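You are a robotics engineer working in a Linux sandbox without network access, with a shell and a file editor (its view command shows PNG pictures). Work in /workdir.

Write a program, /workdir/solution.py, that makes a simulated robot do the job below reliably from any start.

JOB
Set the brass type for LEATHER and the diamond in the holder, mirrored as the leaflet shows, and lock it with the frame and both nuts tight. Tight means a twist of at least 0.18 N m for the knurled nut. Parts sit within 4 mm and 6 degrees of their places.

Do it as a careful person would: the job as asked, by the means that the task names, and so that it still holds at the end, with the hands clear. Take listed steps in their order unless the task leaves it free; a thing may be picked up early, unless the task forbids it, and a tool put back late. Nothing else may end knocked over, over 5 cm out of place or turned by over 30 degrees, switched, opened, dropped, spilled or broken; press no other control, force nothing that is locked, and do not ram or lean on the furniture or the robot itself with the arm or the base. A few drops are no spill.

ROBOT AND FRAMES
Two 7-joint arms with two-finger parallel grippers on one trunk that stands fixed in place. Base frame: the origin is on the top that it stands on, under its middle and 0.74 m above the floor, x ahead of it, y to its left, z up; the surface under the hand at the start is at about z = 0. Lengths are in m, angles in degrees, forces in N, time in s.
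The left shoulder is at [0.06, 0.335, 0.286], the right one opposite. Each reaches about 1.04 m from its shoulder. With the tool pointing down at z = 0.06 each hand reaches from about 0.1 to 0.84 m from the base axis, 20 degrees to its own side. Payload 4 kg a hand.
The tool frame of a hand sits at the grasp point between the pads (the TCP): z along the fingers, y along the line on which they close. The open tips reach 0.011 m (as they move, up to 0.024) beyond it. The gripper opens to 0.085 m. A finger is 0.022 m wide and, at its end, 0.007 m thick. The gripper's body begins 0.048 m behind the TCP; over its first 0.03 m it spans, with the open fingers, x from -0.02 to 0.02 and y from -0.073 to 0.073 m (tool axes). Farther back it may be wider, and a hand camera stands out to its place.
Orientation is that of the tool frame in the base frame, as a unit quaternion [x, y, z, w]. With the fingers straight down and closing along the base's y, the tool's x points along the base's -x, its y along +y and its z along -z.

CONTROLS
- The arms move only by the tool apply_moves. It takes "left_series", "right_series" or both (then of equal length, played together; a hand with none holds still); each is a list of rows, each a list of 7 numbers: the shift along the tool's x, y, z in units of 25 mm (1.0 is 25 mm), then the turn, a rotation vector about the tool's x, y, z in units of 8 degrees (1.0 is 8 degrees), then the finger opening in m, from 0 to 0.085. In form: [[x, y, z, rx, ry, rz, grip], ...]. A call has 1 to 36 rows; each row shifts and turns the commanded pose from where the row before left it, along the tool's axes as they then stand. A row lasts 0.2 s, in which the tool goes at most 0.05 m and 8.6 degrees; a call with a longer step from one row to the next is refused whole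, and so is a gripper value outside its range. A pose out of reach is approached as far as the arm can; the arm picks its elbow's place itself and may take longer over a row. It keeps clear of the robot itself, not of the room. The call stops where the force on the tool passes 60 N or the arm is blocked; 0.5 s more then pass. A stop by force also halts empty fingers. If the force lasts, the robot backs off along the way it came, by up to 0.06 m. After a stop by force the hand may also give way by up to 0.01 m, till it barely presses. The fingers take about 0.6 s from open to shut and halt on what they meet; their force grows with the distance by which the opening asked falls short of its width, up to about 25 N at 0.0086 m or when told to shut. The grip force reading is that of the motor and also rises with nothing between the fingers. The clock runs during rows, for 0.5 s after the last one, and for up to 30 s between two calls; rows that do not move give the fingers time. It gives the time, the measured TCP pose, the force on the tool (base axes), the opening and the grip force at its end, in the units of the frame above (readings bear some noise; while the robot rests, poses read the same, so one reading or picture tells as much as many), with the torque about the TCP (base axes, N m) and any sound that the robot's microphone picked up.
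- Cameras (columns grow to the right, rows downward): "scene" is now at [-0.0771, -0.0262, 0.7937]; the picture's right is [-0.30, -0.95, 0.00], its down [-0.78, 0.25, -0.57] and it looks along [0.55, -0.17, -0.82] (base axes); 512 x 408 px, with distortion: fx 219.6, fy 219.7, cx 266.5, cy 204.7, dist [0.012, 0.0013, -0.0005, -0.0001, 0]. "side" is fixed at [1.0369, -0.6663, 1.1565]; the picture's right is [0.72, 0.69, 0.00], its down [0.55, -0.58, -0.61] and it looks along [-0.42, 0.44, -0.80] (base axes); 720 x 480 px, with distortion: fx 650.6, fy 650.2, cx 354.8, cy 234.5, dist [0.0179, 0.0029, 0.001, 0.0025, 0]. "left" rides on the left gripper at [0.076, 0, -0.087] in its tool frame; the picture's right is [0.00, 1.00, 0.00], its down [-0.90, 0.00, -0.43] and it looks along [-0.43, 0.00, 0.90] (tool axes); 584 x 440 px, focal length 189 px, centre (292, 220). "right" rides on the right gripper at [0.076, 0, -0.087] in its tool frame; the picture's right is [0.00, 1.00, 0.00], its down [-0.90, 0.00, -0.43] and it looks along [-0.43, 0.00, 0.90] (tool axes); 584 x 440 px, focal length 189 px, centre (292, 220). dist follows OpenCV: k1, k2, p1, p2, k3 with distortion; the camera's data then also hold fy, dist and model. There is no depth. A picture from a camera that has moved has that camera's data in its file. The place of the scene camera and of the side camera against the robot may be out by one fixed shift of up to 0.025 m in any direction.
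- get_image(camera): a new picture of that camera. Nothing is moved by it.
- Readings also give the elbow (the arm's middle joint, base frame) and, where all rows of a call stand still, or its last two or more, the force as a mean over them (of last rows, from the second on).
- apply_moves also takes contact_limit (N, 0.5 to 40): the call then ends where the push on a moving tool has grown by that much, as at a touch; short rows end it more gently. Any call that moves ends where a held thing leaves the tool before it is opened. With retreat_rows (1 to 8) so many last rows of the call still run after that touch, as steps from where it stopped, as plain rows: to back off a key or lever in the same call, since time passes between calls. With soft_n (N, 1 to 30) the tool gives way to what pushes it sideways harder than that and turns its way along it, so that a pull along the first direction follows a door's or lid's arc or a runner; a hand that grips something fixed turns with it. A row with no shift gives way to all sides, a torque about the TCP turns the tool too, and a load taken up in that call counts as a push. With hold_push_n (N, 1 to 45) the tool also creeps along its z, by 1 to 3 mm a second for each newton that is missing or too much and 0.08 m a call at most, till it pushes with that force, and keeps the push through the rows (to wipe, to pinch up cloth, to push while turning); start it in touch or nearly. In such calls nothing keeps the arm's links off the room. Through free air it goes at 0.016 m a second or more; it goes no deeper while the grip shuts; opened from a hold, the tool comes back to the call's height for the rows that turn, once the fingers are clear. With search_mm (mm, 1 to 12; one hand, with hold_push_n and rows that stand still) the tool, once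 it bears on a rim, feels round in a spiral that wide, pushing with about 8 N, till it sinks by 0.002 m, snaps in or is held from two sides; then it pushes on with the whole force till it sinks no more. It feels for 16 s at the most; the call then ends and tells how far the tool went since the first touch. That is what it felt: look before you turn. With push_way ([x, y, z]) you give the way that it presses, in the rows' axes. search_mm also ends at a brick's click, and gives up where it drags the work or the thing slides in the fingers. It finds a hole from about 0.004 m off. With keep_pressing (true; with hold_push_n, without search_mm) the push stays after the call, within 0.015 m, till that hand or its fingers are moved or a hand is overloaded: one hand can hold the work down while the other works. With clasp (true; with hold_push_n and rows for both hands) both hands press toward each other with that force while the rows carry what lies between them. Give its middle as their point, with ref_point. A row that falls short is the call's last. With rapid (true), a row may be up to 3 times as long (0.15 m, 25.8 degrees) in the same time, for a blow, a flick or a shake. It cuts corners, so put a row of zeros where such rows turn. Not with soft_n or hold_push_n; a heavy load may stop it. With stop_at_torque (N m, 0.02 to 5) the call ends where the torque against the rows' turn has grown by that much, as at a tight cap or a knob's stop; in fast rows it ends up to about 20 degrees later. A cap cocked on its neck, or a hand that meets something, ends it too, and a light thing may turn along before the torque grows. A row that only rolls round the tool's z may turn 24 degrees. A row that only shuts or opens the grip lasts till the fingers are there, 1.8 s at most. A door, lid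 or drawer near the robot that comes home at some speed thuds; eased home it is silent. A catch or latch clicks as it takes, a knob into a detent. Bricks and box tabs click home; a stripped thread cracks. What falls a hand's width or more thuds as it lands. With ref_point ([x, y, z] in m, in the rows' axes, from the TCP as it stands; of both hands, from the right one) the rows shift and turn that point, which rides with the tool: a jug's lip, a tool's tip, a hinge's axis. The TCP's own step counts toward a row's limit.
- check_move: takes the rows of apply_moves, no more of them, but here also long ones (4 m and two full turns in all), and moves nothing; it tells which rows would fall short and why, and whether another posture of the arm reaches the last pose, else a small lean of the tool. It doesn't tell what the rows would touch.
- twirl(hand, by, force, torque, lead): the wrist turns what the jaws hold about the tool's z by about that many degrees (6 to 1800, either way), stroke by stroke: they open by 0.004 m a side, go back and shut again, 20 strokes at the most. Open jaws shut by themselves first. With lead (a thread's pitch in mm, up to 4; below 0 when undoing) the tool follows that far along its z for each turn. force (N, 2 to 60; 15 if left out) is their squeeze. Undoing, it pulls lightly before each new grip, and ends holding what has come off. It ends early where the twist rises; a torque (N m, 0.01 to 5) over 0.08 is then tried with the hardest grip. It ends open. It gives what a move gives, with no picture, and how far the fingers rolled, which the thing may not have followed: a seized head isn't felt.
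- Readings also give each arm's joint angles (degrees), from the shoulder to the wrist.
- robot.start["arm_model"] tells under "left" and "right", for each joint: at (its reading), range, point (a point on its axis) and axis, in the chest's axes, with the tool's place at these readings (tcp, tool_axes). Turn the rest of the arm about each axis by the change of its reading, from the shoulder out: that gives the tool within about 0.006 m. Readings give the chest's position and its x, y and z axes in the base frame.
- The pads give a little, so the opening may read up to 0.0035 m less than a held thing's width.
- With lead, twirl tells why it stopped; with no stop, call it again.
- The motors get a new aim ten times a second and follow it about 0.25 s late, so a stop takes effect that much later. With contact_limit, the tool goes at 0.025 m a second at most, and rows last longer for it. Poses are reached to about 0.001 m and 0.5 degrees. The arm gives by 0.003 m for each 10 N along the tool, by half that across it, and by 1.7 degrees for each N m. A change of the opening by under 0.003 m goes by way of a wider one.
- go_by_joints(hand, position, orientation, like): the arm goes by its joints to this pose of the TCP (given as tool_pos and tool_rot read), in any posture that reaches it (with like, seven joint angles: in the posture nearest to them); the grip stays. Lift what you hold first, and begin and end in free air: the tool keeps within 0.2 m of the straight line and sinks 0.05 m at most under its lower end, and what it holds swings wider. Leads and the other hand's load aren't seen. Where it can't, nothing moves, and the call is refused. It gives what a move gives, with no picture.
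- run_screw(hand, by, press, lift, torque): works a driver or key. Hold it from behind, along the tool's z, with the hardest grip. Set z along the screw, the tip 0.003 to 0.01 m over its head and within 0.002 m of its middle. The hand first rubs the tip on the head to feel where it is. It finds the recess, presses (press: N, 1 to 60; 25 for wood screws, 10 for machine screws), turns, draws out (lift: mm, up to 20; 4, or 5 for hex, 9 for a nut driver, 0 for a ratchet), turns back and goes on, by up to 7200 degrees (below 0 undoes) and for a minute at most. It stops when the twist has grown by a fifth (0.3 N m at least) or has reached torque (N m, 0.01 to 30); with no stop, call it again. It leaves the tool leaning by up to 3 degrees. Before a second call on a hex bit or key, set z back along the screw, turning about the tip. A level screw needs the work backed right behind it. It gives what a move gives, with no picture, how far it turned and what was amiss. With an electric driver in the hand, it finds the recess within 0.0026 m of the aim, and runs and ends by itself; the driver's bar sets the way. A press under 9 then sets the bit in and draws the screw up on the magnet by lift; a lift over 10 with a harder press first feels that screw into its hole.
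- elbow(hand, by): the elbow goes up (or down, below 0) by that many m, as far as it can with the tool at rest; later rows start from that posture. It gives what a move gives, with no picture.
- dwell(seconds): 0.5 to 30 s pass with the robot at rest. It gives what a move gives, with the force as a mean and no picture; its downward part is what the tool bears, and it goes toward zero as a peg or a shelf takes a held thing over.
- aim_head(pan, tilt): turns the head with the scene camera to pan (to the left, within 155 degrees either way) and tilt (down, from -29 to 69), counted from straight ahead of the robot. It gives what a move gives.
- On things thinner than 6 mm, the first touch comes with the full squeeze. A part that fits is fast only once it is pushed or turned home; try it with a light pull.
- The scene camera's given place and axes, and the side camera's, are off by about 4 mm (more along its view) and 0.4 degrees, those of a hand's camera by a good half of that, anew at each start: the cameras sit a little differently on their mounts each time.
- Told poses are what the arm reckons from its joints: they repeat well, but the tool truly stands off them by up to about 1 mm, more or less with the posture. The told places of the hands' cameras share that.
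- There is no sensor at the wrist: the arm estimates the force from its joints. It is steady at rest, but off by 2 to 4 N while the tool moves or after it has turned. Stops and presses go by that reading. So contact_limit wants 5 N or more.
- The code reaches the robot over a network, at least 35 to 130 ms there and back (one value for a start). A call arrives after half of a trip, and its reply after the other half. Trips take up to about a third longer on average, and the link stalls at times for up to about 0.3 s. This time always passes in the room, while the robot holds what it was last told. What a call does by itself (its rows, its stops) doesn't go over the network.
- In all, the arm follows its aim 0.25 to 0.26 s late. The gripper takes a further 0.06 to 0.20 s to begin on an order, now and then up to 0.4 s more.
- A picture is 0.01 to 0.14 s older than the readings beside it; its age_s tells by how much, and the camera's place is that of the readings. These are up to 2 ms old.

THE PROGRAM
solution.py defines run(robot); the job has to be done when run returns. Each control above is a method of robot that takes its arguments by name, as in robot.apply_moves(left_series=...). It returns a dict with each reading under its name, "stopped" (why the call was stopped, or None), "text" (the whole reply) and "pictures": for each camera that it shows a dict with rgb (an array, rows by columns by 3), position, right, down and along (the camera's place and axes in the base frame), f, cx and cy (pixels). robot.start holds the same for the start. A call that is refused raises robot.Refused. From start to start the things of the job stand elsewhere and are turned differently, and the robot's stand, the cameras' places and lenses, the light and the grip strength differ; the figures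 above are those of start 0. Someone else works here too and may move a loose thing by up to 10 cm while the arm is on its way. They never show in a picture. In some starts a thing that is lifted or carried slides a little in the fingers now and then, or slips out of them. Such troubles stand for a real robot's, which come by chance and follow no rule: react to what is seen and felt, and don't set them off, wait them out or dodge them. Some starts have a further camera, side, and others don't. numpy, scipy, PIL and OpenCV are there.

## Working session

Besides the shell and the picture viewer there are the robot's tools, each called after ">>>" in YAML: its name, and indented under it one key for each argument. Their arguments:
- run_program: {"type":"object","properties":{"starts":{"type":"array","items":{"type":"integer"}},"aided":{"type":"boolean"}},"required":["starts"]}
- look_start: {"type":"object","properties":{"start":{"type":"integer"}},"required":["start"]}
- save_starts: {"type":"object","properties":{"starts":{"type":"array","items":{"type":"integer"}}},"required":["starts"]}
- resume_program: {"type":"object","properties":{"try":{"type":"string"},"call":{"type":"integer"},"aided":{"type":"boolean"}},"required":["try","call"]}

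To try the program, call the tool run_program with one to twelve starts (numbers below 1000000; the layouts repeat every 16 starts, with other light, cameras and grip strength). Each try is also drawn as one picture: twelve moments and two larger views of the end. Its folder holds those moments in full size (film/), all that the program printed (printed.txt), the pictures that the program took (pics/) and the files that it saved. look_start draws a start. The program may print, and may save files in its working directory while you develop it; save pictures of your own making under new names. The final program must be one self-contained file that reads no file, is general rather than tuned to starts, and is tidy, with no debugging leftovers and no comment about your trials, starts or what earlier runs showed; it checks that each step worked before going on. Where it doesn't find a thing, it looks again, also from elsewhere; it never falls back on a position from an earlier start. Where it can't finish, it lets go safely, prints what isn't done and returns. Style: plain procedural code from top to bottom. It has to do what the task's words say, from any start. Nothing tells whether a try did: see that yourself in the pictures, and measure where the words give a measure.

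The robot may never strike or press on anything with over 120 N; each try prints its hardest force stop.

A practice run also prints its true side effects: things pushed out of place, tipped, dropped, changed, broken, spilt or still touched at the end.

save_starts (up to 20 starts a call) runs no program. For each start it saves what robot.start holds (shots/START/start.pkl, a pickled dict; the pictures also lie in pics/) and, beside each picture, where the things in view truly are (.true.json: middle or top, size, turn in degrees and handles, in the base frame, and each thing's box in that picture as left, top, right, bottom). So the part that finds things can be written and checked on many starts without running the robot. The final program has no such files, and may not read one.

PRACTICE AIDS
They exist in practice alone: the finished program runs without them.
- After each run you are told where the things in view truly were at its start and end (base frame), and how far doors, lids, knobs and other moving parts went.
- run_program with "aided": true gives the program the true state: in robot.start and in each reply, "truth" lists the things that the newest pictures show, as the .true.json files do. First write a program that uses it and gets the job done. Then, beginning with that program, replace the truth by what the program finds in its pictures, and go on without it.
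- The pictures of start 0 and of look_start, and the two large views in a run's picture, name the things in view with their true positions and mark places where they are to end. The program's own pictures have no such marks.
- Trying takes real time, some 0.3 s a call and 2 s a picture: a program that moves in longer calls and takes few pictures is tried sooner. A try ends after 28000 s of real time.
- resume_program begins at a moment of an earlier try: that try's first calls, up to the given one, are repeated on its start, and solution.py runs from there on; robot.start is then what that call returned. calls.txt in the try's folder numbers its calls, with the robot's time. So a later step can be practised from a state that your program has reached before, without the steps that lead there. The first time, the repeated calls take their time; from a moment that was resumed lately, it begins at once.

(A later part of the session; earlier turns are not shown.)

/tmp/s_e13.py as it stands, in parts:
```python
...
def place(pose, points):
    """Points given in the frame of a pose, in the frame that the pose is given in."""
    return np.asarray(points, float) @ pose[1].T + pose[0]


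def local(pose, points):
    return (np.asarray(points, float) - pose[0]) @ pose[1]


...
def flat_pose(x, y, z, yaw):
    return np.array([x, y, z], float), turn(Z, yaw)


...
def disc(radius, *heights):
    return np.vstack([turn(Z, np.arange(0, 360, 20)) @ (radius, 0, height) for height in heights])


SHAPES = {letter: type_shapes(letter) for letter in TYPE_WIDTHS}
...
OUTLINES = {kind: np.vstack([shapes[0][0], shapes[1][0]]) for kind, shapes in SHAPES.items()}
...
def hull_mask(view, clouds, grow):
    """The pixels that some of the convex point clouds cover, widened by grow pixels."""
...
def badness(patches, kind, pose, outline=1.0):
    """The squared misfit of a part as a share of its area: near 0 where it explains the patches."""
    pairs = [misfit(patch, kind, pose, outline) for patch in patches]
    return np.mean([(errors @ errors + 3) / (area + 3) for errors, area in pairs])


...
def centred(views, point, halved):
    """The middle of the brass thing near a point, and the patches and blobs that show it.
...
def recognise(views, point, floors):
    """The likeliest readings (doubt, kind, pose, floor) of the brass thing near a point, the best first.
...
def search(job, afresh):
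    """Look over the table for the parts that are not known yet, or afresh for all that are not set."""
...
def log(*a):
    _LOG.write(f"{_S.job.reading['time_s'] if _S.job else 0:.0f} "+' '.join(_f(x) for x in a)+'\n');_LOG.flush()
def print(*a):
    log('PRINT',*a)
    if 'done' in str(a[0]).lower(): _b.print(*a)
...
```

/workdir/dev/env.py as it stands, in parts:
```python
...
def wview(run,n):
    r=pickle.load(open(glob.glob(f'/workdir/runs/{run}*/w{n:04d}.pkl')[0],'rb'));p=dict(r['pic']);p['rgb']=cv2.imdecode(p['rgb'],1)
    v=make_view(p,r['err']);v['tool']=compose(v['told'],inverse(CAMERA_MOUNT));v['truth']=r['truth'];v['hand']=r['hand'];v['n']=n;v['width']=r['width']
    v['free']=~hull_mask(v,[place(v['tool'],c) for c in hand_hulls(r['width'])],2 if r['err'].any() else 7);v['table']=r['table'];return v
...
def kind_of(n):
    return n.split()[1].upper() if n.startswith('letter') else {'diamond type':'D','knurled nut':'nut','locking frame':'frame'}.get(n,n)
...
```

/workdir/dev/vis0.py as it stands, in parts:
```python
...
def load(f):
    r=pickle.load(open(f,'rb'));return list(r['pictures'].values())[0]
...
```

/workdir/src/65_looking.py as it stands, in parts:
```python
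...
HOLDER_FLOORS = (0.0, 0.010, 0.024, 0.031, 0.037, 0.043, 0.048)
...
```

```bash
cd /workdir; cat > dev/t_slot.py <<'E'
exec(open('env.py').read())
from multiprocessing import Pool
# the last type of the line, as identify would see it: outline doubt against face-only doubt of the upright reading
def todo(runs):
    out=[]
    for f in sorted(sum([glob.glob(f'/workdir/runs/{r}*/log.txt') for r in runs],[])):
        for l in open(f):
            if ' holder [' in l:
                h=re.search(r'holder \[(\S+) (\S+) \S+\] (\S+)',l);H=flat_pose(float(h[1])/1000,float(h[2])/1000,0,float(h[3]))
            m=re.match(r'\d+ recognise \(([\d ]+)()\) \[(\S+) (\S+) (\S+)\]',l)
            if m:
                p=np.array([float(m[i]) for i in (3,4,5)])/1000
                if (np.abs(local(H,p)[:2])<[.085,.03]).all(): out.append((f.split('/')[-2],[int(n) for n in m[1].split()],p,H))
    return out
def one(c):
    run,ns,p,H=c;V=[wview(run,n) for n in ns]
    T=[t for t in V[-1]['truth'] if 'centre' in t and kind_of(t['name']) in SHAPES]
    if not T: return
    t=min(T,key=lambda t:np.linalg.norm(t['centre'][:2]-p[:2]))
    if np.linalg.norm(t['centre'][:2]-p[:2])>.025: return
    known=[place(flat_pose(*o['centre'],o['yaw']),OUTLINES[kind_of(o['name'])]) for o in T if o is not t and abs(o['centre'][2]-.036)<.002 and not o.get('tilt') and local(H,o['centre'])[0]>local(H,t['centre'])[0]]
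    V=[dict(v,free=v['free']&(~hull_mask(v,known,1)|hull_mask(v,[p+disc(.008,0)],0))) for v in V]
    R=recognise(V,p,HOLDER_FLOORS[2:]);P=[x for x,_ in centred(V,p,False)[1]]
    if not R: return
    U=[(badness(P,r[1],r[2],0.0),r) for r in R if r[2][1][2,2]>.99 and r[1]!='nut']
    u=min(U,key=lambda x:x[0]) if U else None
    f=lambda r:f"{r[1]} {r[0]:.3f} fl{r[3]} up{r[2][1][2,2]:.2f} off{np.linalg.norm(r[2][0]-t['centre'])*1000:.1f}"
    return (t.get('tilt') or 0,f"{run[:3]}_{run[9:]} {ns[0]} truth {kind_of(t['name'])} tilt {t.get('tilt')} z{t['centre'][2]} | best {f(R[0])} | "+(f"face {u[0]:.3f} {f(u[1])}" if u else ''))
with Pool(2) as P: out=[o for o in P.map(one,todo(sys.argv[1:]),2) if o]
for o in sorted(out): print(o[1])
E
cd dev; time OMP_NUM_THREADS=1 python3 t_slot.py 022 024 030 031 033 037
```

```text
022_58 202 truth E tilt 0 z0.036 | best E 0.171 fl0.024 up1.00 off1.2 | face 0.030 E 0.198 fl0.024 up1.00 off1.1
030_95 483 truth E tilt 0 z0.036 | best E 0.132 fl0.024 up1.00 off1.3 | face 0.031 E 0.132 fl0.024 up1.00 off1.3
030_95 574 truth D tilt 0 z0.061 | best D 0.122 fl0.048 up1.00 off1.4 | face 0.082 D 0.122 fl0.048 up1.00 off1.4
030_97 498 truth D tilt 0 z0.061 | best D 0.176 fl0.048 up1.00 off1.6 | face 0.129 D 0.176 fl0.048 up1.00 off1.6
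031_100 473 truth L tilt 0 z0.044 | best L 0.195 fl0.031 up1.00 off2.3 | face 0.065 L 0.276 fl0.031 up1.00 off4.6
031_106 197 truth E tilt 0 z0.036 | best E 0.164 fl0.024 up1.00 off1.4 | face 0.048 E 0.165 fl0.024 up1.00 off1.4
031_106 439 truth R tilt 0 z0.036 | best R 0.188 fl0.024 up1.00 off1.1 | face 0.100 R 0.188 fl0.024 up1.00 off1.1
031_108 219 truth E tilt 0 z0.036 | best E 0.145 fl0.024 up1.00 off0.9 | face 0.051 E 0.145 fl0.024 up1.00 off0.9
031_110 190 truth E tilt 0 z0.036 | best E 0.176 fl0.024 up1.00 off1.6 | face 0.062 E 0.176 fl0.024 up1.00 off1.6
031_110 458 truth L tilt 0 z0.044 | best L 0.227 fl0.031 up1.00 off1.1 | face 0.077 L 0.323 fl0.031 up1.00 off5.9
033_133 593 truth E tilt 0 z0.036 | best E 0.211 fl0.024 up1.00 off0.7 | face 0.066 E 0.211 fl0.024 up1.00 off0.7
037_142 888 truth H tilt 0 z0.036 | best H 0.156 fl0.024 up0.91 off6.3 | face 0.039 H 0.196 fl0.024 up1.00 off1.0
037_146 266 truth E tilt 0 z0.036 | best E 0.196 fl0.024 up1.00 off0.5 | face 0.039 E 0.196 fl0.024 up1.00 off0.5
037_146 521 truth D tilt 0 z0.061 | best D 0.139 fl0.048 up1.00 off1.0 | face 0.053 D 0.139 fl0.048 up1.00 off1.0
037_150 197 truth E tilt 0 z0.036 | best E 0.164 fl0.024 up1.00 off0.5 | face 0.032 E 0.164 fl0.024 up1.00 off0.5
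030_91 351 truth T tilt 19 z0.04 | best T 0.109 fl0.024 up0.91 off1.6 | face 0.081 L 0.492 fl0.024 up1.00 off19.7
030_91 373 truth T tilt 19 z0.04 | best T 0.111 fl0.024 up0.91 off1.2 | face 0.082 L 0.499 fl0.024 up1.00 off19.8
030_91 395 truth T tilt 19 z0.04 | best T 0.109 fl0.024 up0.91 off1.1 | face 0.078 L 0.494 fl0.024 up1.00 off19.8
031_102 395 truth T tilt 21 z0.04 | best T 0.150 fl0.024 up0.91 off1.4 | face 0.126 E 0.346 fl0.043 up1.00 off20.3
030_94 265 truth E tilt 23 z0.04 | best E 0.105 fl0.024 up0.92 off1.4 | face 0.135 E 0.396 fl0.031 up1.00 off13.9
030_95 346 truth E tilt 23 z0.04 | best E 0.143 fl0.024 up0.91 off3.0 | face 0.128 L 0.377 fl0.024 up1.00 off11.0
030_95 368 truth E tilt 23 z0.04 | best F 0.139 fl0.024 up0.91 off2.9 | face 0.109 F 0.501 fl0.024 up1.00 off11.7
030_95 390 truth E tilt 23 z0.04 | best E 0.132 fl0.024 up0.91 off3.3 | face 0.120 E 0.243 fl0.037 up1.00 off10.5
030_95 412 truth E tilt 23 z0.04 | best E 0.142 fl0.024 up0.91 off2.9 | face 0.126 R 0.332 fl0.037 up1.00 off12.5
030_95 434 truth E tilt 23 z0.04 | best E 0.159 fl0.024 up0.91 off2.0 | face 0.126 E 0.340 fl0.031 up1.00 off8.0
030_95 456 truth E tilt 23 z0.04 | best E 0.141 fl0.024 up0.91 off3.6 | face 0.120 L 0.382 fl0.024 up1.00 off11.0
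031_109 348 truth E tilt 23 z0.04 | best E 0.181 fl0.024 up0.91 off0.5 | face 0.095 L 0.644 fl0.048 up1.00 off25.7
037_148 346 truth T tilt 23 z0.04 | best T 0.116 fl0.024 up0.91 off2.8 | face 0.103 L 0.442 fl0.024 up1.00 off9.7
030_89 207 truth L tilt 24 z0.04 | best L 0.135 fl0.024 up0.91 off1.3 | face 0.130 F 0.439 fl0.024 up1.00 off11.1
030_89 253 truth L tilt 24 z0.04 | best L 0.158 fl0.024 up0.91 off1.7 | face 0.112 L 0.385 fl0.024 up1.00 off9.9
030_89 337 truth L tilt 24 z0.04 | best L 0.161 fl0.024 up0.91 off0.2 | face 0.119 L 0.330 fl0.024 up1.00 off9.6
030_89 384 truth L tilt 24 z0.04 | best L 0.161 fl0.024 up0.91 off1.9 | face 0.103 L 0.385 fl0.024 up1.00 off10.0
030_89 489 truth L tilt 24 z0.04 | best L 0.166 fl0.024 up0.91 off1.8 | face 0.120 L 0.448 fl0.024 up1.00 off10.6
030_94 205 truth E tilt 24 z0.04 | best E 0.170 fl0.024 up0.91 off3.1 | face 0.104 L 0.492 fl0.024 up1.00 off11.0
030_94 217 truth E tilt 24 z0.04 | best E 0.130 fl0.024 up0.91 off1.6 | face 0.102 F 0.416 fl0.024 up1.00 off13.5
030_88 202 truth L tilt 25 z0.04 | best L 0.115 fl0.024 up0.91 off1.1 | face 0.139 L 0.305 fl0.024 up1.00 off5.6
030_88 230 truth L tilt 25 z0.04 | best L 0.116 fl0.024 up0.91 off0.9 | face 0.133 L 0.307 fl0.024 up1.00 off5.5
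030_88 338 truth L tilt 25 z0.04 | best L 0.117 fl0.024 up0.91 off1.0 | face 0.131 L 0.317 fl0.024 up1.00 off5.5
030_88 436 truth L tilt 25 z0.04 | best L 0.113 fl0.024 up0.91 off0.9 | face 0.132 L 0.318 fl0.024 up1.00 off5.6
030_92 386 truth E tilt 25 z0.04 | best E 0.122 fl0.024 up0.91 off2.1 | face 0.078 E 0.499 fl0.031 up1.00 off14.6
030_92 432 truth E tilt 25 z0.04 | best E 0.117 fl0.024 up0.91 off2.1 | face 0.098 E 0.480 fl0.031 up1.00 off14.1
030_92 462 truth E tilt 25 z0.04 | best E 0.105 fl0.024 up0.91 off1.4 | face 0.140 T 0.360 fl0.024 up1.00 off7.3
037_144 222 truth E tilt 25 z0.04 | best E 0.141 fl0.024 up0.91 off0.9 | face 0.110 L 0.527 fl0.024 up1.00 off17.0
037_151 364 truth T tilt 25 z0.04 | best T 0.110 fl0.024 up0.91 off2.9 | face 0.119 L 0.437 fl0.024 up1.00 off9.2
030_92 290 truth E tilt 26 z0.04 | best E 0.124 fl0.024 up0.91 off2.3 | face 0.099 E 0.470 fl0.031 up1.00 off14.8
030_92 336 truth E tilt 26 z0.04 | best E 0.119 fl0.024 up0.91 off1.8 | face 0.086 E 0.512 fl0.031 up1.00 off14.8
037_141 365 truth T tilt 26 z0.04 | best T 0.122 fl0.024 up0.90 off2.0 | face 0.093 L 0.345 fl0.024 up1.00 off10.1
037_145 368 truth E tilt 26 z0.04 | best E 0.114 fl0.024 up0.90 off2.4 | face 0.085 L 0.351 fl0.024 up1.00 off9.8
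037_147 200 truth E tilt 26 z0.04 | best E 0.174 fl0.024 up0.91 off0.5 | face 0.107 E 0.651 fl0.048 up1.00 off24.0
030_92 237 truth E tilt 27 z0.04 | best E 0.163 fl0.031 up0.91 off2.6 | face 0.109 L 0.562 fl0.024 up1.00 off10.4
030_92 249 truth E tilt 27 z0.04 | best E 0.109 fl0.024 up0.91 off1.2 | face 0.094 F 0.427 fl0.024 up1.00 off12.4
031_107 238 truth E tilt 33 z0.041 | best E 0.142 fl0.024 up0.91 off1.9 | face 0.128 F 0.443 fl0.024 up1.00 off12.7
037_142 207 truth E tilt 36 z0.038 | best E 0.167 fl0.024 up0.91 off1.7 | face 0.096 E 0.418 fl0.024 up1.00 off9.6
022_63 387 truth E tilt 40 z0.041 | best E 0.215 fl0.024 up0.91 off3.6 | face 0.133 L 0.513 fl0.024 up1.00 off18.0
022_63 443 truth E tilt 40 z0.041 | best D 0.148 fl0.024 up0.74 off2.0 | face 0.111 F 0.613 fl0.048 up1.00 off24.7
030_87 228 truth E tilt 61 z0.037 | best D 0.173 fl0.024 up0.40 off1.2 | face 0.117 E 0.431 fl0.024 up1.00 off13.1
022_59 193 truth E tilt 66 z0.036 | best L 0.199 fl0.024 up0.41 off2.4 | face 0.158 F 0.511 fl0.024 up1.00 off16.7
022_62 190 truth E tilt 71 z0.039 | best D 0.109 fl0.024 up0.36 off2.4 | face 0.131 E 0.426 fl0.031 up1.00 off10.8
031_103 193 truth E tilt 80 z0.039 | best D 0.154 fl0.024 up0.39 off3.2 | face 0.159 E 0.505 fl0.024 up1.00 off13.6
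037_150 347 truth D tilt 88 z0.043 | best D 0.146 fl0.024 up-1.00 off9.1 | face 0.148 E 0.448 fl0.031 up1.00 off8.6
037_150 409 truth D tilt 88 z0.043 | best D 0.235 fl0.024 up0.39 off4.6 | face 0.141 F 0.464 fl0.024 up1.00 off11.9
022_58 342 truth R tilt 90 z0.035 | best A 0.101 fl0.024 up-0.17 off1.1 | face 0.136 F 0.417 fl0.024 up1.00 off12.3
030_96 220 truth E tilt 90 z0.032 | best D 0.149 fl0.024 up0.00 off1.8 | face 0.181 E 0.424 fl0.024 up1.00 off8.3
030_97 207 truth E tilt 90 z0.032 | best D 0.146 fl0.024 up-0.17 off3.4 | face 0.181 F 0.523 fl0.024 up1.00 off14.3
031_104 351 truth T tilt 90 z0.041 | best T 0.176 fl0.024 up0.41 off3.8 | face 0.149 L 0.415 fl0.024 up1.00 off17.3
031_104 357 truth T tilt 90 z0.041 | best D 0.140 fl0.037 up0.00 off2.7 | face 0.132 L 0.450 fl0.024 up1.00 off17.3
031_104 578 truth H tilt 90 z0.033 | best D 0.143 fl0.024 up-0.17 off2.6 | face 0.108 L 0.454 fl0.024 up1.00 off17.2
031_104 605 truth H tilt 90 z0.033 | best D 0.137 fl0.024 up-1.00 off2.2 | face 0.120 L 0.444 fl0.024 up1.00 off16.9
031_104 632 truth H tilt 90 z0.033 | best D 0.144 fl0.024 up-0.17 off2.7 | face 0.110 L 0.462 fl0.024 up1.00 off17.1
031_104 659 truth H tilt 90 z0.033 | best D 0.147 fl0.024 up-0.17 off2.8 | face 0.112 L 0.452 fl0.024 up1.00 off16.7
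031_104 681 truth H tilt 90 z0.033 | best D 0.168 fl0.024 up-0.17 off2.8 | face 0.125 L 0.379 fl0.024 up1.00 off18.1
031_104 708 truth H tilt 90 z0.033 | best D 0.162 fl0.031 up0.00 off4.7 | face 0.166 E 0.404 fl0.024 up1.00 off17.6
031_109 429 truth R tilt 90 z0.035 | best T 0.092 fl0.024 up-0.17 off2.1 | face 0.153 F 0.501 fl0.024 up1.00 off13.0
031_99 217 truth E tilt 90 z0.032 | best L 0.164 fl0.024 up0.00 off1.1 | face 0.189 E 0.374 fl0.024 up1.00 off10.8
031_99 446 truth D tilt 90 z0.038 | best D 0.126 fl0.031 up0.00 off1.0 | face 0.128 E 0.357 fl0.037 up1.00 off14.8
037_142 329 truth E tilt 90 z0.032 | best L 0.128 fl0.024 up0.00 off2.7 | face 0.142 E 0.395 fl0.024 up1.00 off11.7
037_150 512 truth D tilt 90 z0.038 | best D 0.133 fl0.024 up-0.17 off2.8 | face 0.146 E 0.722 fl0.048 up1.00 off27.8
037_151 213 truth E tilt 90 z0.032 | best L 0.223 fl0.024 up0.00 off2.1 | face 0.184 E 0.248 fl0.024 up1.00 off5.3
037_141 207 truth E tilt 93 z0.035 | best D 0.277 fl0.024 up0.73 off1.4 | face 0.141 R 0.650 fl0.048 up1.00 off31.1
022_56 410 truth E tilt 94 z0.036 | best L 0.132 fl0.024 up0.00 off4.9 | face 0.103 L 0.700 fl0.043 up1.00 off26.9
030_87 490 truth T tilt 94 z0.036 | best L 0.072 fl0.024 up-0.17 off0.7 | face 0.100 L 0.350 fl0.024 up1.00 off15.9
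030_87 517 truth T tilt 94 z0.036 | best T 0.106 fl0.024 up-0.17 off1.8 | face 0.137 E 0.389 fl0.024 up1.00 off17.0
030_87 544 truth T tilt 94 z0.036 | best T 0.095 fl0.024 up-0.17 off1.2 | face 0.123 F 0.405 fl0.024 up1.00 off16.3
030_87 571 truth T tilt 94 z0.036 | best T 0.088 fl0.024 up-0.17 off2.0 | face 0.124 F 0.396 fl0.024 up1.00 off16.9
030_87 598 truth T tilt 94 z0.036 | best D 0.134 fl0.031 up0.00 off1.5 | face 0.161 H 0.562 fl0.048 up1.00 off27.7
031_102 478 truth H tilt 94 z0.037 | best L 0.126 fl0.031 up0.00 off1.9 | face 0.146 F 0.421 fl0.024 up1.00 off11.0
031_105 209 truth L tilt 94 z0.035 | best L 0.155 fl0.024 up0.00 off3.5 | face 0.151 L 0.470 fl0.024 up1.00 off9.1
022_59 351 truth T tilt 95 z0.037 | best L 0.135 fl0.024 up0.00 off6.3 | face 0.137 L 0.714 fl0.043 up1.00 off25.5
022_61 188 truth E tilt 95 z0.036 | best D 0.161 fl0.031 up0.00 off1.9 | face 0.110 L 0.378 fl0.024 up1.00 off9.8
030_94 451 truth T tilt 95 z0.037 | best D 0.122 fl0.031 up0.00 off1.4 | face 0.159 L 0.442 fl0.024 up1.00 off10.2
030_94 478 truth T tilt 95 z0.037 | best D 0.132 fl0.031 up0.00 off1.1 | face 0.119 L 0.449 fl0.024 up1.00 off9.6
031_102 511 truth H tilt 95 z0.037 | best D 0.101 fl0.031 up0.00 off0.7 | face 0.113 L 0.534 fl0.048 up1.00 off26.4
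037_145 444 truth R tilt 100 z0.039 | best A 0.130 fl0.024 up-0.17 off3.8 | face 0.135 F 0.271 fl0.031 up1.00 off5.3
022_60 232 truth E tilt 102 z0.036 | best T 0.126 fl0.024 up0.00 off3.7 | face 0.131 L 0.617 fl0.037 up1.00 off23.7
030_98 450 truth R tilt 102 z0.043 | best T 0.079 fl0.031 up-0.17 off0.8 | face 0.130 F 0.537 fl0.048 up1.00 off22.4
037_143 479 truth E tilt 102 z0.035 | best D 0.105 fl0.024 up-0.17 off1.2 | face 0.131 F 0.432 fl0.024 up1.00 off18.3
037_151 446 truth H tilt 102 z0.035 | best L 0.089 fl0.024 up-0.17 off1.0 | face 0.172 F 0.443 fl0.024 up1.00 off15.5
031_107 525 truth T tilt 111 z0.038 | best D 0.102 fl0.031 up0.00 off1.0 | face 0.101 L 0.428 fl0.024 up1.00 off9.4
030_98 221 truth E tilt 114 z0.036 | best D 0.112 fl0.024 up-0.38 off0.2 | face 0.186 R 0.423 fl0.024 up1.00 off7.2
031_101 455 truth A tilt 116 z0.038 | best T 0.131 fl0.024 up-0.38 off0.8 | face 0.157 E 0.246 fl0.031 up1.00 off5.3
037_152 468 truth H tilt 121 z0.037 | best L 0.137 fl0.024 up0.00 off5.7 | face 0.119 H 0.604 fl0.043 up1.00 off26.0
031_103 420 truth E tilt 123 z0.036 | best nut 0.126 fl0.024 up0.00 off3.2 | face 0.156 F 0.410 fl0.037 up1.00 off18.0
037_148 422 truth H tilt 123 z0.037 | best D 0.108 fl0.024 up-0.37 off2.3 | face 0.133 L 0.377 fl0.037 up1.00 off13.6
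037_152 211 truth L tilt 133 z0.038 | best D 0.189 fl0.024 up0.75 off3.1 | face 0.165 F 0.460 fl0.031 up1.00 off13.1
031_106 333 truth R tilt 141 z0.041 | best L 0.116 fl0.031 up-0.17 off6.0 | face 0.164 E 0.198 fl0.037 up1.00 off9.2
031_106 339 truth R tilt 141 z0.041 | best T 0.112 fl0.024 up-0.17 off6.4 | face 0.168 E 0.215 fl0.037 up1.00 off8.0
031_106 359 truth R tilt 141 z0.041 | best T 0.108 fl0.024 up-0.17 off6.5 | face 0.155 L 0.467 fl0.031 up1.00 off13.1
030_91 205 truth E tilt 180 z0.036 | best D 0.206 fl0.024 up-1.00 off1.3 | face 0.176 F 0.480 fl0.031 up1.00 off15.8
031_102 227 truth E tilt 180 z0.036 | best L 0.126 fl0.024 up-1.00 off1.3 | face 0.153 E 0.396 fl0.024 up1.00 off10.4
031_105 348 truth T tilt 180 z0.036 | best L 0.150 fl0.024 up-1.00 off2.0 | face 0.128 F 0.471 fl0.024 up1.00 off13.7
real	5m55.782s
user	11m17.479s
sys	0m13.459s
```

```bash
cd /workdir; python3 - <<'E'
import pickle,numpy as np,collections
np.set_printoptions(precision=3,suppress=True,linewidth=170)
R=pickle.load(open('/tmp/seat2.pkl','rb'));D=collections.defaultdict(list)
for run,n,k,pos,A in R:
    if pos:
        b=np.where(A[:,1]<.007,A[:,0],9);D[run].append((b.min(),A[b<.11,2].max(initial=0)))
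        if b.min()>.06 or A[b<.11,2].max(initial=0)<.22: print('pos',run,n,k,A[:,0],A[:,2])
    elif A[:,0].min()<.115: print('neg',run,n,k,A[:,0],A[:,2])
for run,v in sorted(D.items(),key=lambda x:-np.median([a[0] for a in x[1]]))[:5]: v=np.array(v);print(run,len(v),np.percentile(v[:,0],[50,90,100]),np.percentile(v[:,1],[0,10,50]))
for run,v in sorted(D.items(),key=lambda x:np.median([a[1] for a in x[1]]))[:5]: v=np.array(v);print('brass',run,len(v),np.percentile(v[:,1],[0,10,50]))
E
grep -h -oE "sighted [0-9]+ [A-Z] seat \[.*\] 0\.[0-9]+" runs/03[0-7]*/log.txt | awk '{print $4=="seat"?$3:"", $NF}' | awk '{n[$1]++; if($2>.07)h[$1]++} END{for(k in n)print k,n[k],h[k]+0}'
```

```text
pos 024_start80 301 D [0.07  0.104 0.081] [0.173 0.129 0.214]
neg 030_start91 357 E [0.231 0.078 0.192] [0. 0. 0.]
neg 030_start91 379 E [0.238 0.089 0.191] [0. 0. 0.]
neg 030_start91 401 E [0.233 0.114 0.191] [0. 0. 0.]
neg 030_start94 457 E [0.112 0.293 0.202] [0.092 0.247 0.017]
neg 030_start94 484 T [0.411 0.114 0.285] [0.405 0.117 0.169]
pos 030_start95 568 R [0.17  0.142 0.103] [0.402 0.428 0.569]
neg 030_start96 452 D [0.323 0.11  0.205] [0.011 0.051 0.079]
pos 030_start97 422 R [0.155 0.085 0.137] [0.413 0.55  0.518]
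neg 030_start97 422 D [0.107 0.333 0.272] [0.101 0.669 0.279]
pos 031_start102 701 D [9.   0.06 9.  ] [0.    0.394 0.   ]
pos 031_start102 730 D [0.063 0.09  0.068] [0.298 0.235 0.268]
neg 031_start108 183 E [0.393 0.113 0.23 ] [0.003 0.192 0.26 ]
neg 031_start109 354 E [0.103 0.348 0.198] [0.056 0.14  0.062]
neg 033_start124 402 D [0.113 0.166 0.341] [0.109 0.11  0.057]
pos 033_start127 383 D [0.065 0.086 0.072] [0.31  0.236 0.224]
pos 033_start133 524 D [0.063 0.113 0.076] [0.279 0.341 0.425]
pos 037_start141 272 L [9.    0.017 9.   ] [0.    0.092 0.   ]
pos 037_start141 371 L [9.    0.019 9.   ] [0.    0.152 0.   ]
neg 037_start141 371 E [0.105 0.24  0.255] [0.    0.001 0.   ]
neg 037_start141 529 E [0.237 0.098 0.35 ] [0.001 0.033 0.   ]
neg 037_start142 173 E [0.391 0.111 0.273] [0.008 0.206 0.241]
pos 037_start146 272 E [0.236 0.273 0.406] [0.168 0.176 0.236]
pos 037_start146 493 R [0.07  0.087 0.142] [0.493 0.486 0.545]
neg 037_start147 173 E [0.404 0.091 0.168] [0.017 0.175 0.186]
pos 037_start149 397 L [9.    0.014 9.   ] [0.    0.212 0.   ]
024_start80 8 [0.046 0.061 0.07 ] [0.214 0.234 0.308]
024_start81 8 [0.043 0.059 0.06 ] [0.225 0.272 0.303]
031_start110 10 [0.039 0.056 0.057] [0.334 0.36  0.392]
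033_start126 8 [0.039 0.054 0.055] [0.234 0.274 0.311]
033_start123 8 [0.037 0.054 0.055] [0.275 0.321 0.365]
brass 024_start81 8 [0.225 0.272 0.303]
brass 024_start80 8 [0.214 0.234 0.308]
brass 033_start126 8 [0.234 0.274 0.311]
brass 033_start127 8 [0.281 0.283 0.312]
brass 031_start102 32 [0.27  0.287 0.338]
A 215 1
D 114 7
R 128 3
E 360 1
T 180 0
H 165 0
L 293 3
```

```bash
cd /workdir; ls; ls src dev; wc -l src/*.py; cat build.sh; cat sub.py
```

```text
__pycache__
build.sh
compact.py
dev
ft.sh
pics
py
runs
shots
show_truth.py
solution.py
src
start0
sub.py
dev:
_t.py
chaos.py
col.py
e1.py
e10.py
e11.py
e12.py
e13.py
e14.py
e15.py
e16.py
e17.py
e2.py
e3.py
e4.py
e5.py
e6.py
e7.py
e8.py
e9.py
env.py
fake.py
holders.pkl
hook.py
kin0.py
lg.sh
lib0.py
log0.py
meas_holder.py
mm.py
mont.py
r0.py
r1.py
recs.py
solution_032.py
src_021
src_022
src_023
src_030
src_031
src_033
t1.py
t2.py
t3.py
t4.py
t5.py
t_fake.py
t_fr.py
t_fr0.py
t_rec.py
t_room.py
t_seat.py
t_seat2.py
t_slot.py
twist.py
twist2.py
verify.py
vis0.py
x0.py

src:
10_head.py
20_model.py
25_hand.py
30_pictures.py
40_arms.py
45_moves.py
50_edges.py
55_brass.py
60_room.py
65_looking.py
70_grasps.py
80_handling.py
90_main.py
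   82 src/10_head.py
  111 src/20_model.py
   34 src/25_hand.py
  125 src/30_pictures.py
  175 src/40_arms.py
   87 src/45_moves.py
  116 src/50_edges.py
  208 src/55_brass.py
   31 src/60_room.py
  209 src/65_looking.py
  201 src/70_grasps.py
  214 src/80_handling.py
  162 src/90_main.py
 1755 total
#!/bin/bash
# usage: build.sh [dev files...]   (no args: the final program)
cd /workdir
cat src/*.py "$@" > solution.py
python3 -m py_compile solution.py && wc -l solution.py
def sub(f,a,b,n=1):
    f=f if '/' in f else [x for x in __import__('glob').glob('/workdir/src/*.py') if f in x][0]
    s=open(f).read();assert a in s,(f,a);open(f,'w').write(s.replace(a,b,n))
def cut(f,a,b,new):
    "replace from a up to (not including) b"
    f=f if '/' in f else [x for x in __import__('glob').glob('/workdir/src/*.py') if f in x][0]
    s=open(f).read();i=s.index(a);j=s.index(b,i+1) if b else len(s);open(f,'w').write(s[:i]+new+s[j:])
```

```bash
cd /workdir; cat src/10_head.py src/20_model.py src/25_hand.py src/30_pictures.py
```

```text
"""Set a mirrored line of brass type in its holder and lock it with the frame and two nuts.

Lengths are in metres and angles in degrees. A pose is a pair (position, rotation matrix).
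"""
import itertools
from types import SimpleNamespace

import cv2
import numpy as np
from numpy.lib.stride_tricks import sliding_window_view
from scipy.ndimage import map_coordinates
from scipy.optimize import least_squares
from scipy.spatial.transform import Rotation

cv2.setNumThreads(1)

X, Y, Z = np.eye(3)
HANDS = ("left", "right")
OTHER = {"left": "right", "right": "left"}
ON_THE_LEVEL, ANY_WAY = (0, 1, 5), (0, 1, 2, 3, 4, 5)


# ---------------------------------------------------------------- geometry

def turn(axis, degrees):
    """Rotation matrices about one axis, for one angle or for an array of angles."""
    angle = np.radians(np.asarray(degrees, float))[..., None, None]
    cross = np.cross(np.eye(3), axis)
    return np.eye(3) + np.sin(angle) * cross + (1 - np.cos(angle)) * (cross @ cross)


def unit(vector):
    return vector / (np.linalg.norm(vector, axis=-1, keepdims=True) + 1e-12)


def place(pose, points):
    """Points given in the frame of a pose, in the frame that the pose is given in."""
    return np.asarray(points, float) @ pose[1].T + pose[0]


def local(pose, points):
    return (np.asarray(points, float) - pose[0]) @ pose[1]


def compose(outer, inner):
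    return place(outer, inner[0]), outer[1] @ inner[1]


def inverse(pose):
    return -pose[0] @ pose[1], pose[1].T


def shifted(pose, shift):
    return pose[0] + shift, pose[1]


def changed(pose, freedoms, values):
    """A pose shifted (mm) and turned (degrees) in those of its own six freedoms that are named."""
    change = np.zeros(6)
    change[list(freedoms)] = values
    return compose(pose, (change[:3] / 1000, Rotation.from_rotvec(change[3:], degrees=True).as_matrix()))


def flat_pose(x, y, z, yaw):
    return np.array([x, y, z], float), turn(Z, yaw)


def angle_between(first, second):
    return np.degrees(Rotation.from_matrix(first.T @ second).magnitude())


def corners(xs, ys, zs):
    return np.array(list(itertools.product(xs, ys, zs)), float)


def tool_down(yaw, lean=0):
    """The tool pointing down, its camera toward yaw; a lean above 0 lifts the camera's side."""
    return turn(Z, yaw) @ turn(Y, -lean) @ turn(X, 180)


def yaw_of(axes):
    return np.degrees(np.arctan2(axes[1, 0], axes[0, 0]))


# ---------------------------------------------------------------- the things of the job

# The frame of a loose part is at its middle; a type's letter faces +z and stands toward +y.
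LINE, SPARES = "LEATHERD", "FN"
TYPE_WIDTHS = {"L": 0.015, "E": 0.016, "A": 0.020, "T": 0.017, "H": 0.019, "R": 0.021, "D": 0.013,
               "F": 0.014, "N": 0.022}
NAMES = {**{letter: "letter " + letter for letter in TYPE_WIDTHS}, "D": "diamond", "frame": "frame", "nut": "nut"}
FOOT_DEPTH, BODY_DEPTH = 0.025, 0.019
SLOT_END, STUDS, BOARD_TOP = 0.0703, (-0.1055, 0.1055), 0.009
# The mirrored letters, and the diamond D, as lines through points of a square from -1 to 1.
STROKES = {"L": [[(1, 1), (1, -1), (-1, -1)]],
           "E": [[(-1, 1), (1, 1), (1, -1), (-1, -1)], [(1, 0), (-0.5, 0)]],
           "A": [[(-1, -1), (0, 1), (1, -1)], [(-0.55, -0.36), (0.55, -0.36)]],
           "T": [[(-1, 1), (1, 1)], [(0, 1), (0, -1)]],
           "H": [[(-1, -1), (-1, 1)], [(1, -1), (1, 1)], [(-1, 0), (1, 0)]],
           "R": [[(1, -1), (1, 1), (-0.3, 1), (-0.9, 0.62), (-0.88, 0.25), (-0.3, 0), (1, 0)],
                 [(0, 0), (-0.97, -1)]],
           "D": [[(0, 0.8), (0.95, 0), (0, -0.8), (-0.95, 0), (0, 0.8)]],
           "F": [[(-1, 1), (1, 1), (1, -1)], [(1, 0), (-0.5, 0)]],
           "N": [[(1, -1), (1, 1), (-1, -1), (-1, 1)]]}
# Paints say: belongs to the part, belongs to its face, is bright there. A nut's face is the hole with its rim.
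BRASS, PLATE, LETTER = (255, 0, 0), (255, 255, 0), (255, 255, 255)


def type_shapes(letter):
    """A type as convex shapes in drawing order: (corners, paint, side along z from which it shows)."""
    half = TYPE_WIDTHS[letter] / 2
    shapes = [(corners((-half, half), (-FOOT_DEPTH / 2, FOOT_DEPTH / 2), (-0.012, -0.0052)), BRASS, 0),
              (corners((-half, half), (-BODY_DEPTH / 2, BODY_DEPTH / 2), (-0.012, 0.0108)), BRASS, 0),
              (corners((0.0008 - half, half - 0.0008), (-0.0087, 0.0087), [0.011]), PLATE, 1)]
    for stroke in STROKES[letter]:
        for start, end in itertools.pairwise(np.array(stroke) * [half - 0.003, 0.0065]):
            way = turn(Z, np.degrees(np.arctan2(*(end - start)[::-1])))
            bar = corners((-0.0011, np.linalg.norm(end - start) + 0.0011), (-0.0013, 0.0013), (0.011, 0.012))
            shapes.append((place((np.append(start, 0), way), bar), LETTER, 1))
    return shapes


def disc(radius, *heights):
    return np.vstack([turn(Z, np.arange(0, 360, 20)) @ (radius, 0, height) for height in heights])


SHAPES = {letter: type_shapes(letter) for letter in TYPE_WIDTHS}
SHAPES["nut"] = [(disc(0.013, -0.0005, 0.0115), BRASS, 0), (disc(0.0085, -0.0115, 0.0), BRASS, 0),
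                 *[(disc(radius, side * 0.0115), paint, side) for side in (1, -1)
                   for radius, paint in ((0.0065, LETTER), (0.0031, PLATE))]]
OUTLINES = {kind: np.vstack([shapes[0][0], shapes[1][0]]) for kind, shapes in SHAPES.items()}
OUTLINES["frame"] = corners((-0.122, 0.122), (-0.022, 0.022), (-0.0025, 0.0025))
# The ways in which a type lies, is propped on an edge or only stands askew on one, and those in which a nut rests.
TYPE_RESTS = [turn(Y, 90), turn(Y, -90), turn(X, 100), turn(X, -100), turn(X, 180)]
TYPE_PROPS = [turn(axis, tilt) for axis in (X, Y) for tilt in (42, -42, 66, -66, 112, -112)]
TYPE_TILTS = [turn(axis, 24) for axis in turn(Z, np.arange(0, 360, 45)) @ X]
NUT_RESTS = [np.eye(3), turn(X, 180), turn(X, 90), turn(X, 68)]


def line_seats():
    """Each type with its pose in the holder's frame: the line runs toward -x."""
    widths = np.array([TYPE_WIDTHS[letter] for letter in LINE])
    middles = SLOT_END - np.cumsum(widths + 0.0003) + widths / 2
    middles[[0, -1]] += -0.001, 0.0006
    return [(letter, flat_pose(x, 0, 0.036, 0)) for letter, x in zip(LINE, middles)]


# The parts in the order of setting, and the least turn after which a part is as before.
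SEATS = line_seats() + [("frame", flat_pose(0, 0, 0.0345, 0))] + [("nut", flat_pose(x, 0, 0.048, 0)) for x in STUDS]
PERIODS = {**dict.fromkeys(TYPE_WIDTHS, 360), "H": 180, "N": 180, "D": 180, "frame": 180, "nut": 1}


def aligned(kind, pose, axes):
    """Of the poses that are all the same to a part, the one that is turned least from some axes."""
    return changed(pose, [5], -PERIODS[kind] * round(yaw_of(axes.T @ pose[1]) / PERIODS[kind]))


def sits_in(kind, pose, seat):
    return np.linalg.norm(pose[0] - seat[0]) < 0.0035 and angle_between(aligned(kind, pose, seat[1])[1], seat[1]) < 5


def rim(half_length, half_width, height, wall, side=1):
    """Points on the upper edge of a block (side 1) or of a recess (side -1): place, way the wall faces, its height."""
    along = np.linspace(-half_length + 0.004, half_length - 0.004, int(half_length / 0.004))
    across = np.linspace(-half_width + 0.003, half_width - 0.003, 7)
    return np.array([(x, sign * half_width, height, 0, sign * side, 0, wall) for sign in (1, -1) for x in along]
                    + [(sign * half_length, y, height, sign * side, 0, 0, wall) for sign in (1, -1) for y in across])


HOLDER_EDGES = np.vstack([rim(0.125, 0.024, 0.031, 0.007), rim(SLOT_END, 0.0134, 0.031, 0.007, -1),
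                          rim(0.135, 0.040, 0.010, 0.010)[:-14]])
FRAME_EDGES = np.vstack([rim(0.122, 0.022, 0.0025, 0.005), rim(0.0708, 0.0107, 0.0025, 0.005, -1)])
FRAME_RIMS = np.array([rim(0.122, 0.022, height, 0)[:, :3] for height in (0.0025, -0.0025)])

# Patterns by which the larger things are found: layers of (material, height, rectangles).
# The frame may lie at any height, so its layers have none.
HOLDER_PATTERN = [
    ("pale", 0.031, [(-0.122, 0.122, -0.021, 0.021)]),
    ("brown", 0.010, [(-0.13, 0.13, 0.028, 0.039), (-0.13, 0.13, -0.039, -0.028)]),
    ("table", 0.0, [(-0.14, 0.14, 0.046, 0.07), (-0.14, 0.14, -0.07, -0.046)]),
    ("table", 0.0, [(0.141, 0.16, 0.018, 0.04), (0.141, 0.16, -0.04, -0.018),
                    (-0.16, -0.141, 0.018, 0.04), (-0.16, -0.141, -0.04, -0.018)])]
LEAFLET_PATTERN = [
    ("table", 0.0, [(-0.21, 0.21, -0.03, -0.004)]),
    ("pale", 0.010, [(-0.205, 0.205, 0.001, 0.010)]),
    ("dark", 0.040, [(0.085, 0.18, 0.015, 0.026), (-0.047, 0.047, 0.017, 0.028)]),
    ("pale", 0.075, [(-0.18, 0.19, 0.035, 0.042)])]
FRAME_PATTERN = [
    ("slate", [(-0.12, -0.08, -0.02, 0.02)]), ("slate", [(0.08, 0.12, -0.02, 0.02)]),
    ("slate", [(-0.08, 0.08, 0.012, 0.021), (-0.08, 0.08, -0.021, -0.012)]),
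    ("not slate", [(-0.06, 0.06, -0.005, 0.005)]),
    ("not slate", [(-0.12, 0.12, 0.03, 0.045)]), ("not slate", [(-0.12, 0.12, -0.045, -0.03)]),
    ("not slate", [(0.126, 0.145, -0.02, 0.02), (-0.145, -0.126, -0.02, 0.02)])]


# ---------------------------------------------------------------- the hand

CAMERA_MOUNT = np.array([0.0758, 0.0, -0.0871]), turn(Y, -25.48) @ turn(Z, 90)
WIDE_OPEN = 0.085


def tip_reach(opening):
    """How far the fingertips stand beyond the TCP; they swing forward as they shut."""
    return 0.024 - 0.94 * (0.057 - np.sqrt(0.057 ** 2 - (opening / 2 - 0.005) ** 2))


def hand_hulls(opening):
    """Convex point clouds, in the tool frame, that cover the fingers and their links."""
    tip, inner = tip_reach(opening), opening / 2
    pad = corners((-0.011, 0.011), (inner, inner + 0.007), [tip])
    root = corners((-0.012, 0.012), (inner, inner + 0.015), [tip - 0.037])
    knee = corners((-0.019, 0.019), (inner - 0.002, inner + 0.030), [tip - 0.047])
    body = corners((-0.02, 0.02), (0.0, 0.058 + 0.18 * opening), (-0.05, -0.075))
    half = [np.vstack([pad, root]), np.vstack([root, knee]), np.vstack([knee, body])]
    return half + [cloud * [1, -1, 1] for cloud in half]


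def hand_balls(opening):
    """Balls (x, y, z, radius), in the tool frame, that stand for the hand among obstacles."""
    tip, inner = tip_reach(opening), opening / 2
    finger = [(x, inner + y * (0.007 + 0.2 * back), tip - back, 0)
              for x in (-0.011, 0, 0.011) for y in (0, 1) for back in (0, 0.009, 0.018, 0.028)]
    finger += [(x, inner + 0.014, tip - 0.047, 0.015) for x in (-0.007, 0.007)]
    finger += [(0, 0.040 + 0.18 * opening, -0.06, 0.022), (0, 0.018, -0.068, 0.024)]
    body = [(0, 0, -0.11, 0.048), (-0.04, 0, -0.1, 0.032), (0.05, 0, -0.1, 0.025), (0.084, 0, -0.1, 0.024),
            (0.055, 0, -0.15, 0.04)]
    return np.vstack([finger, np.array(finger) * [1, -1, 1, 1], body])


# ---------------------------------------------------------------- pictures

def project(view, points):
    """Pixel places (column, row) of points; those behind the camera land far outside."""
    seen = local(view["pose"], points)
    depth = np.maximum(seen[..., 2], 1e-3)
    x, y = seen[..., 0] / depth, seen[..., 1] / depth
    bend = 1 + view["bend"] * np.minimum(x * x + y * y, 9)
    pixels = np.stack([x, y], -1) * (view["f"] * bend)[..., None] + view["centre"]
    return np.where(seen[..., 2:] > 1e-3, np.clip(pixels, -9000, 9000), -9000)


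def on_plane(view, pixels, height):
    """The points at a given height that pixels of a hand camera look at."""
    slopes = (np.asarray(pixels) - view["centre"]) / view["f"]
    rays = np.concatenate([slopes, np.ones_like(slopes[..., :1])], -1) @ view["pose"][1].T
    return view["pose"][0] + rays * (height - view["pose"][0][2]) / np.minimum(rays[..., 2:], -1e-3)


def sample(image, pixels, outside=0):
    pixels = pixels.astype(np.float32)
    return cv2.remap(image, pixels[..., 0], pixels[..., 1], cv2.INTER_LINEAR, borderValue=outside)


def hull_mask(view, clouds, grow):
    """The pixels that some of the convex point clouds cover, widened by grow pixels."""
    mask = np.zeros(view["rgb"].shape[:2], np.uint8)
    for cloud in clouds:
        pixels = project(view, cloud)
        if pixels.min() > -9000:
            cv2.fillConvexPoly(mask, cv2.convexHull(np.round(pixels).astype(np.int32)), 1)
    return cv2.dilate(mask, np.ones((2 * grow + 1, 2 * grow + 1), np.uint8)) > 0


def log_colours(rgb):
    """Redness, blueness and brightness, as logarithms."""
    level = np.log(np.asarray(rgb, np.float32) + 8)
    return np.stack([level[..., 0] - level[..., 1], level[..., 2] - level[..., 1], level[..., 1]], -1)


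def make_view(picture, camera_error=np.zeros(6)):
    """A picture with its camera's pose, corrected for the error of its mount."""
    axes = Rotation.from_matrix(np.array([picture["right"], picture["down"], picture["along"]]).T)
    told = np.array(picture["position"], float), axes.as_matrix()
    return {"rgb": picture["rgb"].astype(np.float32), "told": told, "pose": changed(told, ANY_WAY, camera_error),
            "f": picture["f"], "centre": np.array([picture["cx"], picture["cy"]]) - 0.5,
            "bend": picture.get("dist", [0])[0], "free": np.ones(picture["rgb"].shape[:2], bool)}


def table_colour(view, known=None):
    """The log colour of the pale green table top in a view, near a known one if that is given."""
    colours = log_colours(view["rgb"][::3, ::3][view["free"][::3, ::3]])
    green = -(colours[:, 0] + colours[:, 1]) / 2
    if known is None:
        likely = (green > 0.065) & (green < 0.2) & (np.abs(colours[:, 0]) < 0.13) & (colours[:, 2] > 4.5)
    else:
        likely = (np.abs(colours - known) < [0.04, 0.05, 0.7]).all(1)
    if likely.sum() < 500:
        return known if known is not None else log_colours([172, 170, 138])
    return np.median(colours[likely], 0)


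def ramp(value, zero, one):
    return np.clip((value - zero) / (one - zero), 0, 1).astype(np.float32)


def materials(view):
    """For each material, how much each pixel looks like it (0 to 1)."""
    if "materials" in view:
        return view["materials"]
    red, blue, bright = np.moveaxis(log_colours(cv2.GaussianBlur(view["rgb"], (0, 0), 0.7)) - view["table"], -1, 0)
    plain = ramp(np.abs(red), 0.10, 0.05) * ramp(bright, -0.9, -0.6)
    slate = ramp(bright, -0.15, -0.4) * ramp(blue - red, 0.15, 0.25)
    view["materials"] = {
        "table": plain * ramp(np.abs(blue), 0.08, 0.04),
        "pale": plain * ramp(blue, 0.04, 0.08),
        "dark": ramp(bright, -0.3, -0.75),
        "brown": ramp(bright, -0.3, -0.7) * ramp(red, 0.04, 0.12) * ramp(blue, -0.1, 0.0),
        "slate": slate,
        "not slate": 1 - slate,
        "wood": ramp(red, 0.08, 0.15) * ramp(blue, -0.03, -0.1) * ramp(blue, -0.5, -0.38),
        "brass": ramp(1 - np.exp(blue) - 0.8 * np.clip(red, 0, 0.21), 0.06, 0.32) * ramp(red, -0.12, -0.02)}
    return view["materials"]


def top_view(views, material, height, cells):
    """The mean look of a material over a level grid, and how many views show each cell."""
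    total = count = np.zeros(cells.shape[:2])
    for view in views:
        pixels = project(view, cells + height * Z)
        shown = sample(view["free"].astype(np.float32), pixels)
        total, count = total + shown * sample(materials(view)[material], pixels), count + shown
    return total / np.maximum(count, 1e-3), count


def level_grid(centre, half, step):
    ticks = np.arange(-round(half / step), round(half / step) + 1) * step
    return np.stack(np.meshgrid(centre[0] + ticks, centre[1] + ticks, [0.0]), -1)[:, :, 0]


def match_pattern(views, pattern, centre, half, step, yaws):
    """The best (score, x, y, yaw) for a pattern of level patches of materials near a centre.

    Each layer of the pattern is (material, height, rectangles); a rectangle is (x0, x1, y0, y1).
    """
    reach = max(np.abs(rectangles).max() for _, _, rectangles in pattern) * 1.15
    cells, window = level_grid(centre, half + reach, step), level_grid((0, 0), reach, step)
    margin = len(window) // 2
    layers = []
    for material, height, rectangles in pattern:
        likeness, count = top_view(views, material, height, cells)
        layers.append((np.where(count > 0.5, likeness, 0.3).astype(np.float32), rectangles))
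    best = (-1.0, 0.0, 0.0, 0.0)
    for yaw in yaws:
        x, y, _ = np.moveaxis(window @ turn(Z, yaw), -1, 0)
        score = 1
        for likeness, rectangles in layers:
            kernel = sum(ramp(np.minimum(np.minimum(x - x0, x1 - x), np.minimum(y - y0, y1 - y)), -step / 2, step / 2)
                         for x0, x1, y0, y1 in rectangles)
            score = score * (cv2.matchTemplate(likeness, kernel / kernel.sum(), cv2.TM_CCORR) + 0.05)
        row, column = np.unravel_index(score.argmax(), score.shape)
        best = max(best, (float(score.max()) ** (1 / len(layers)), *cells[row + margin, column + margin, :2], yaw))
    return best
```

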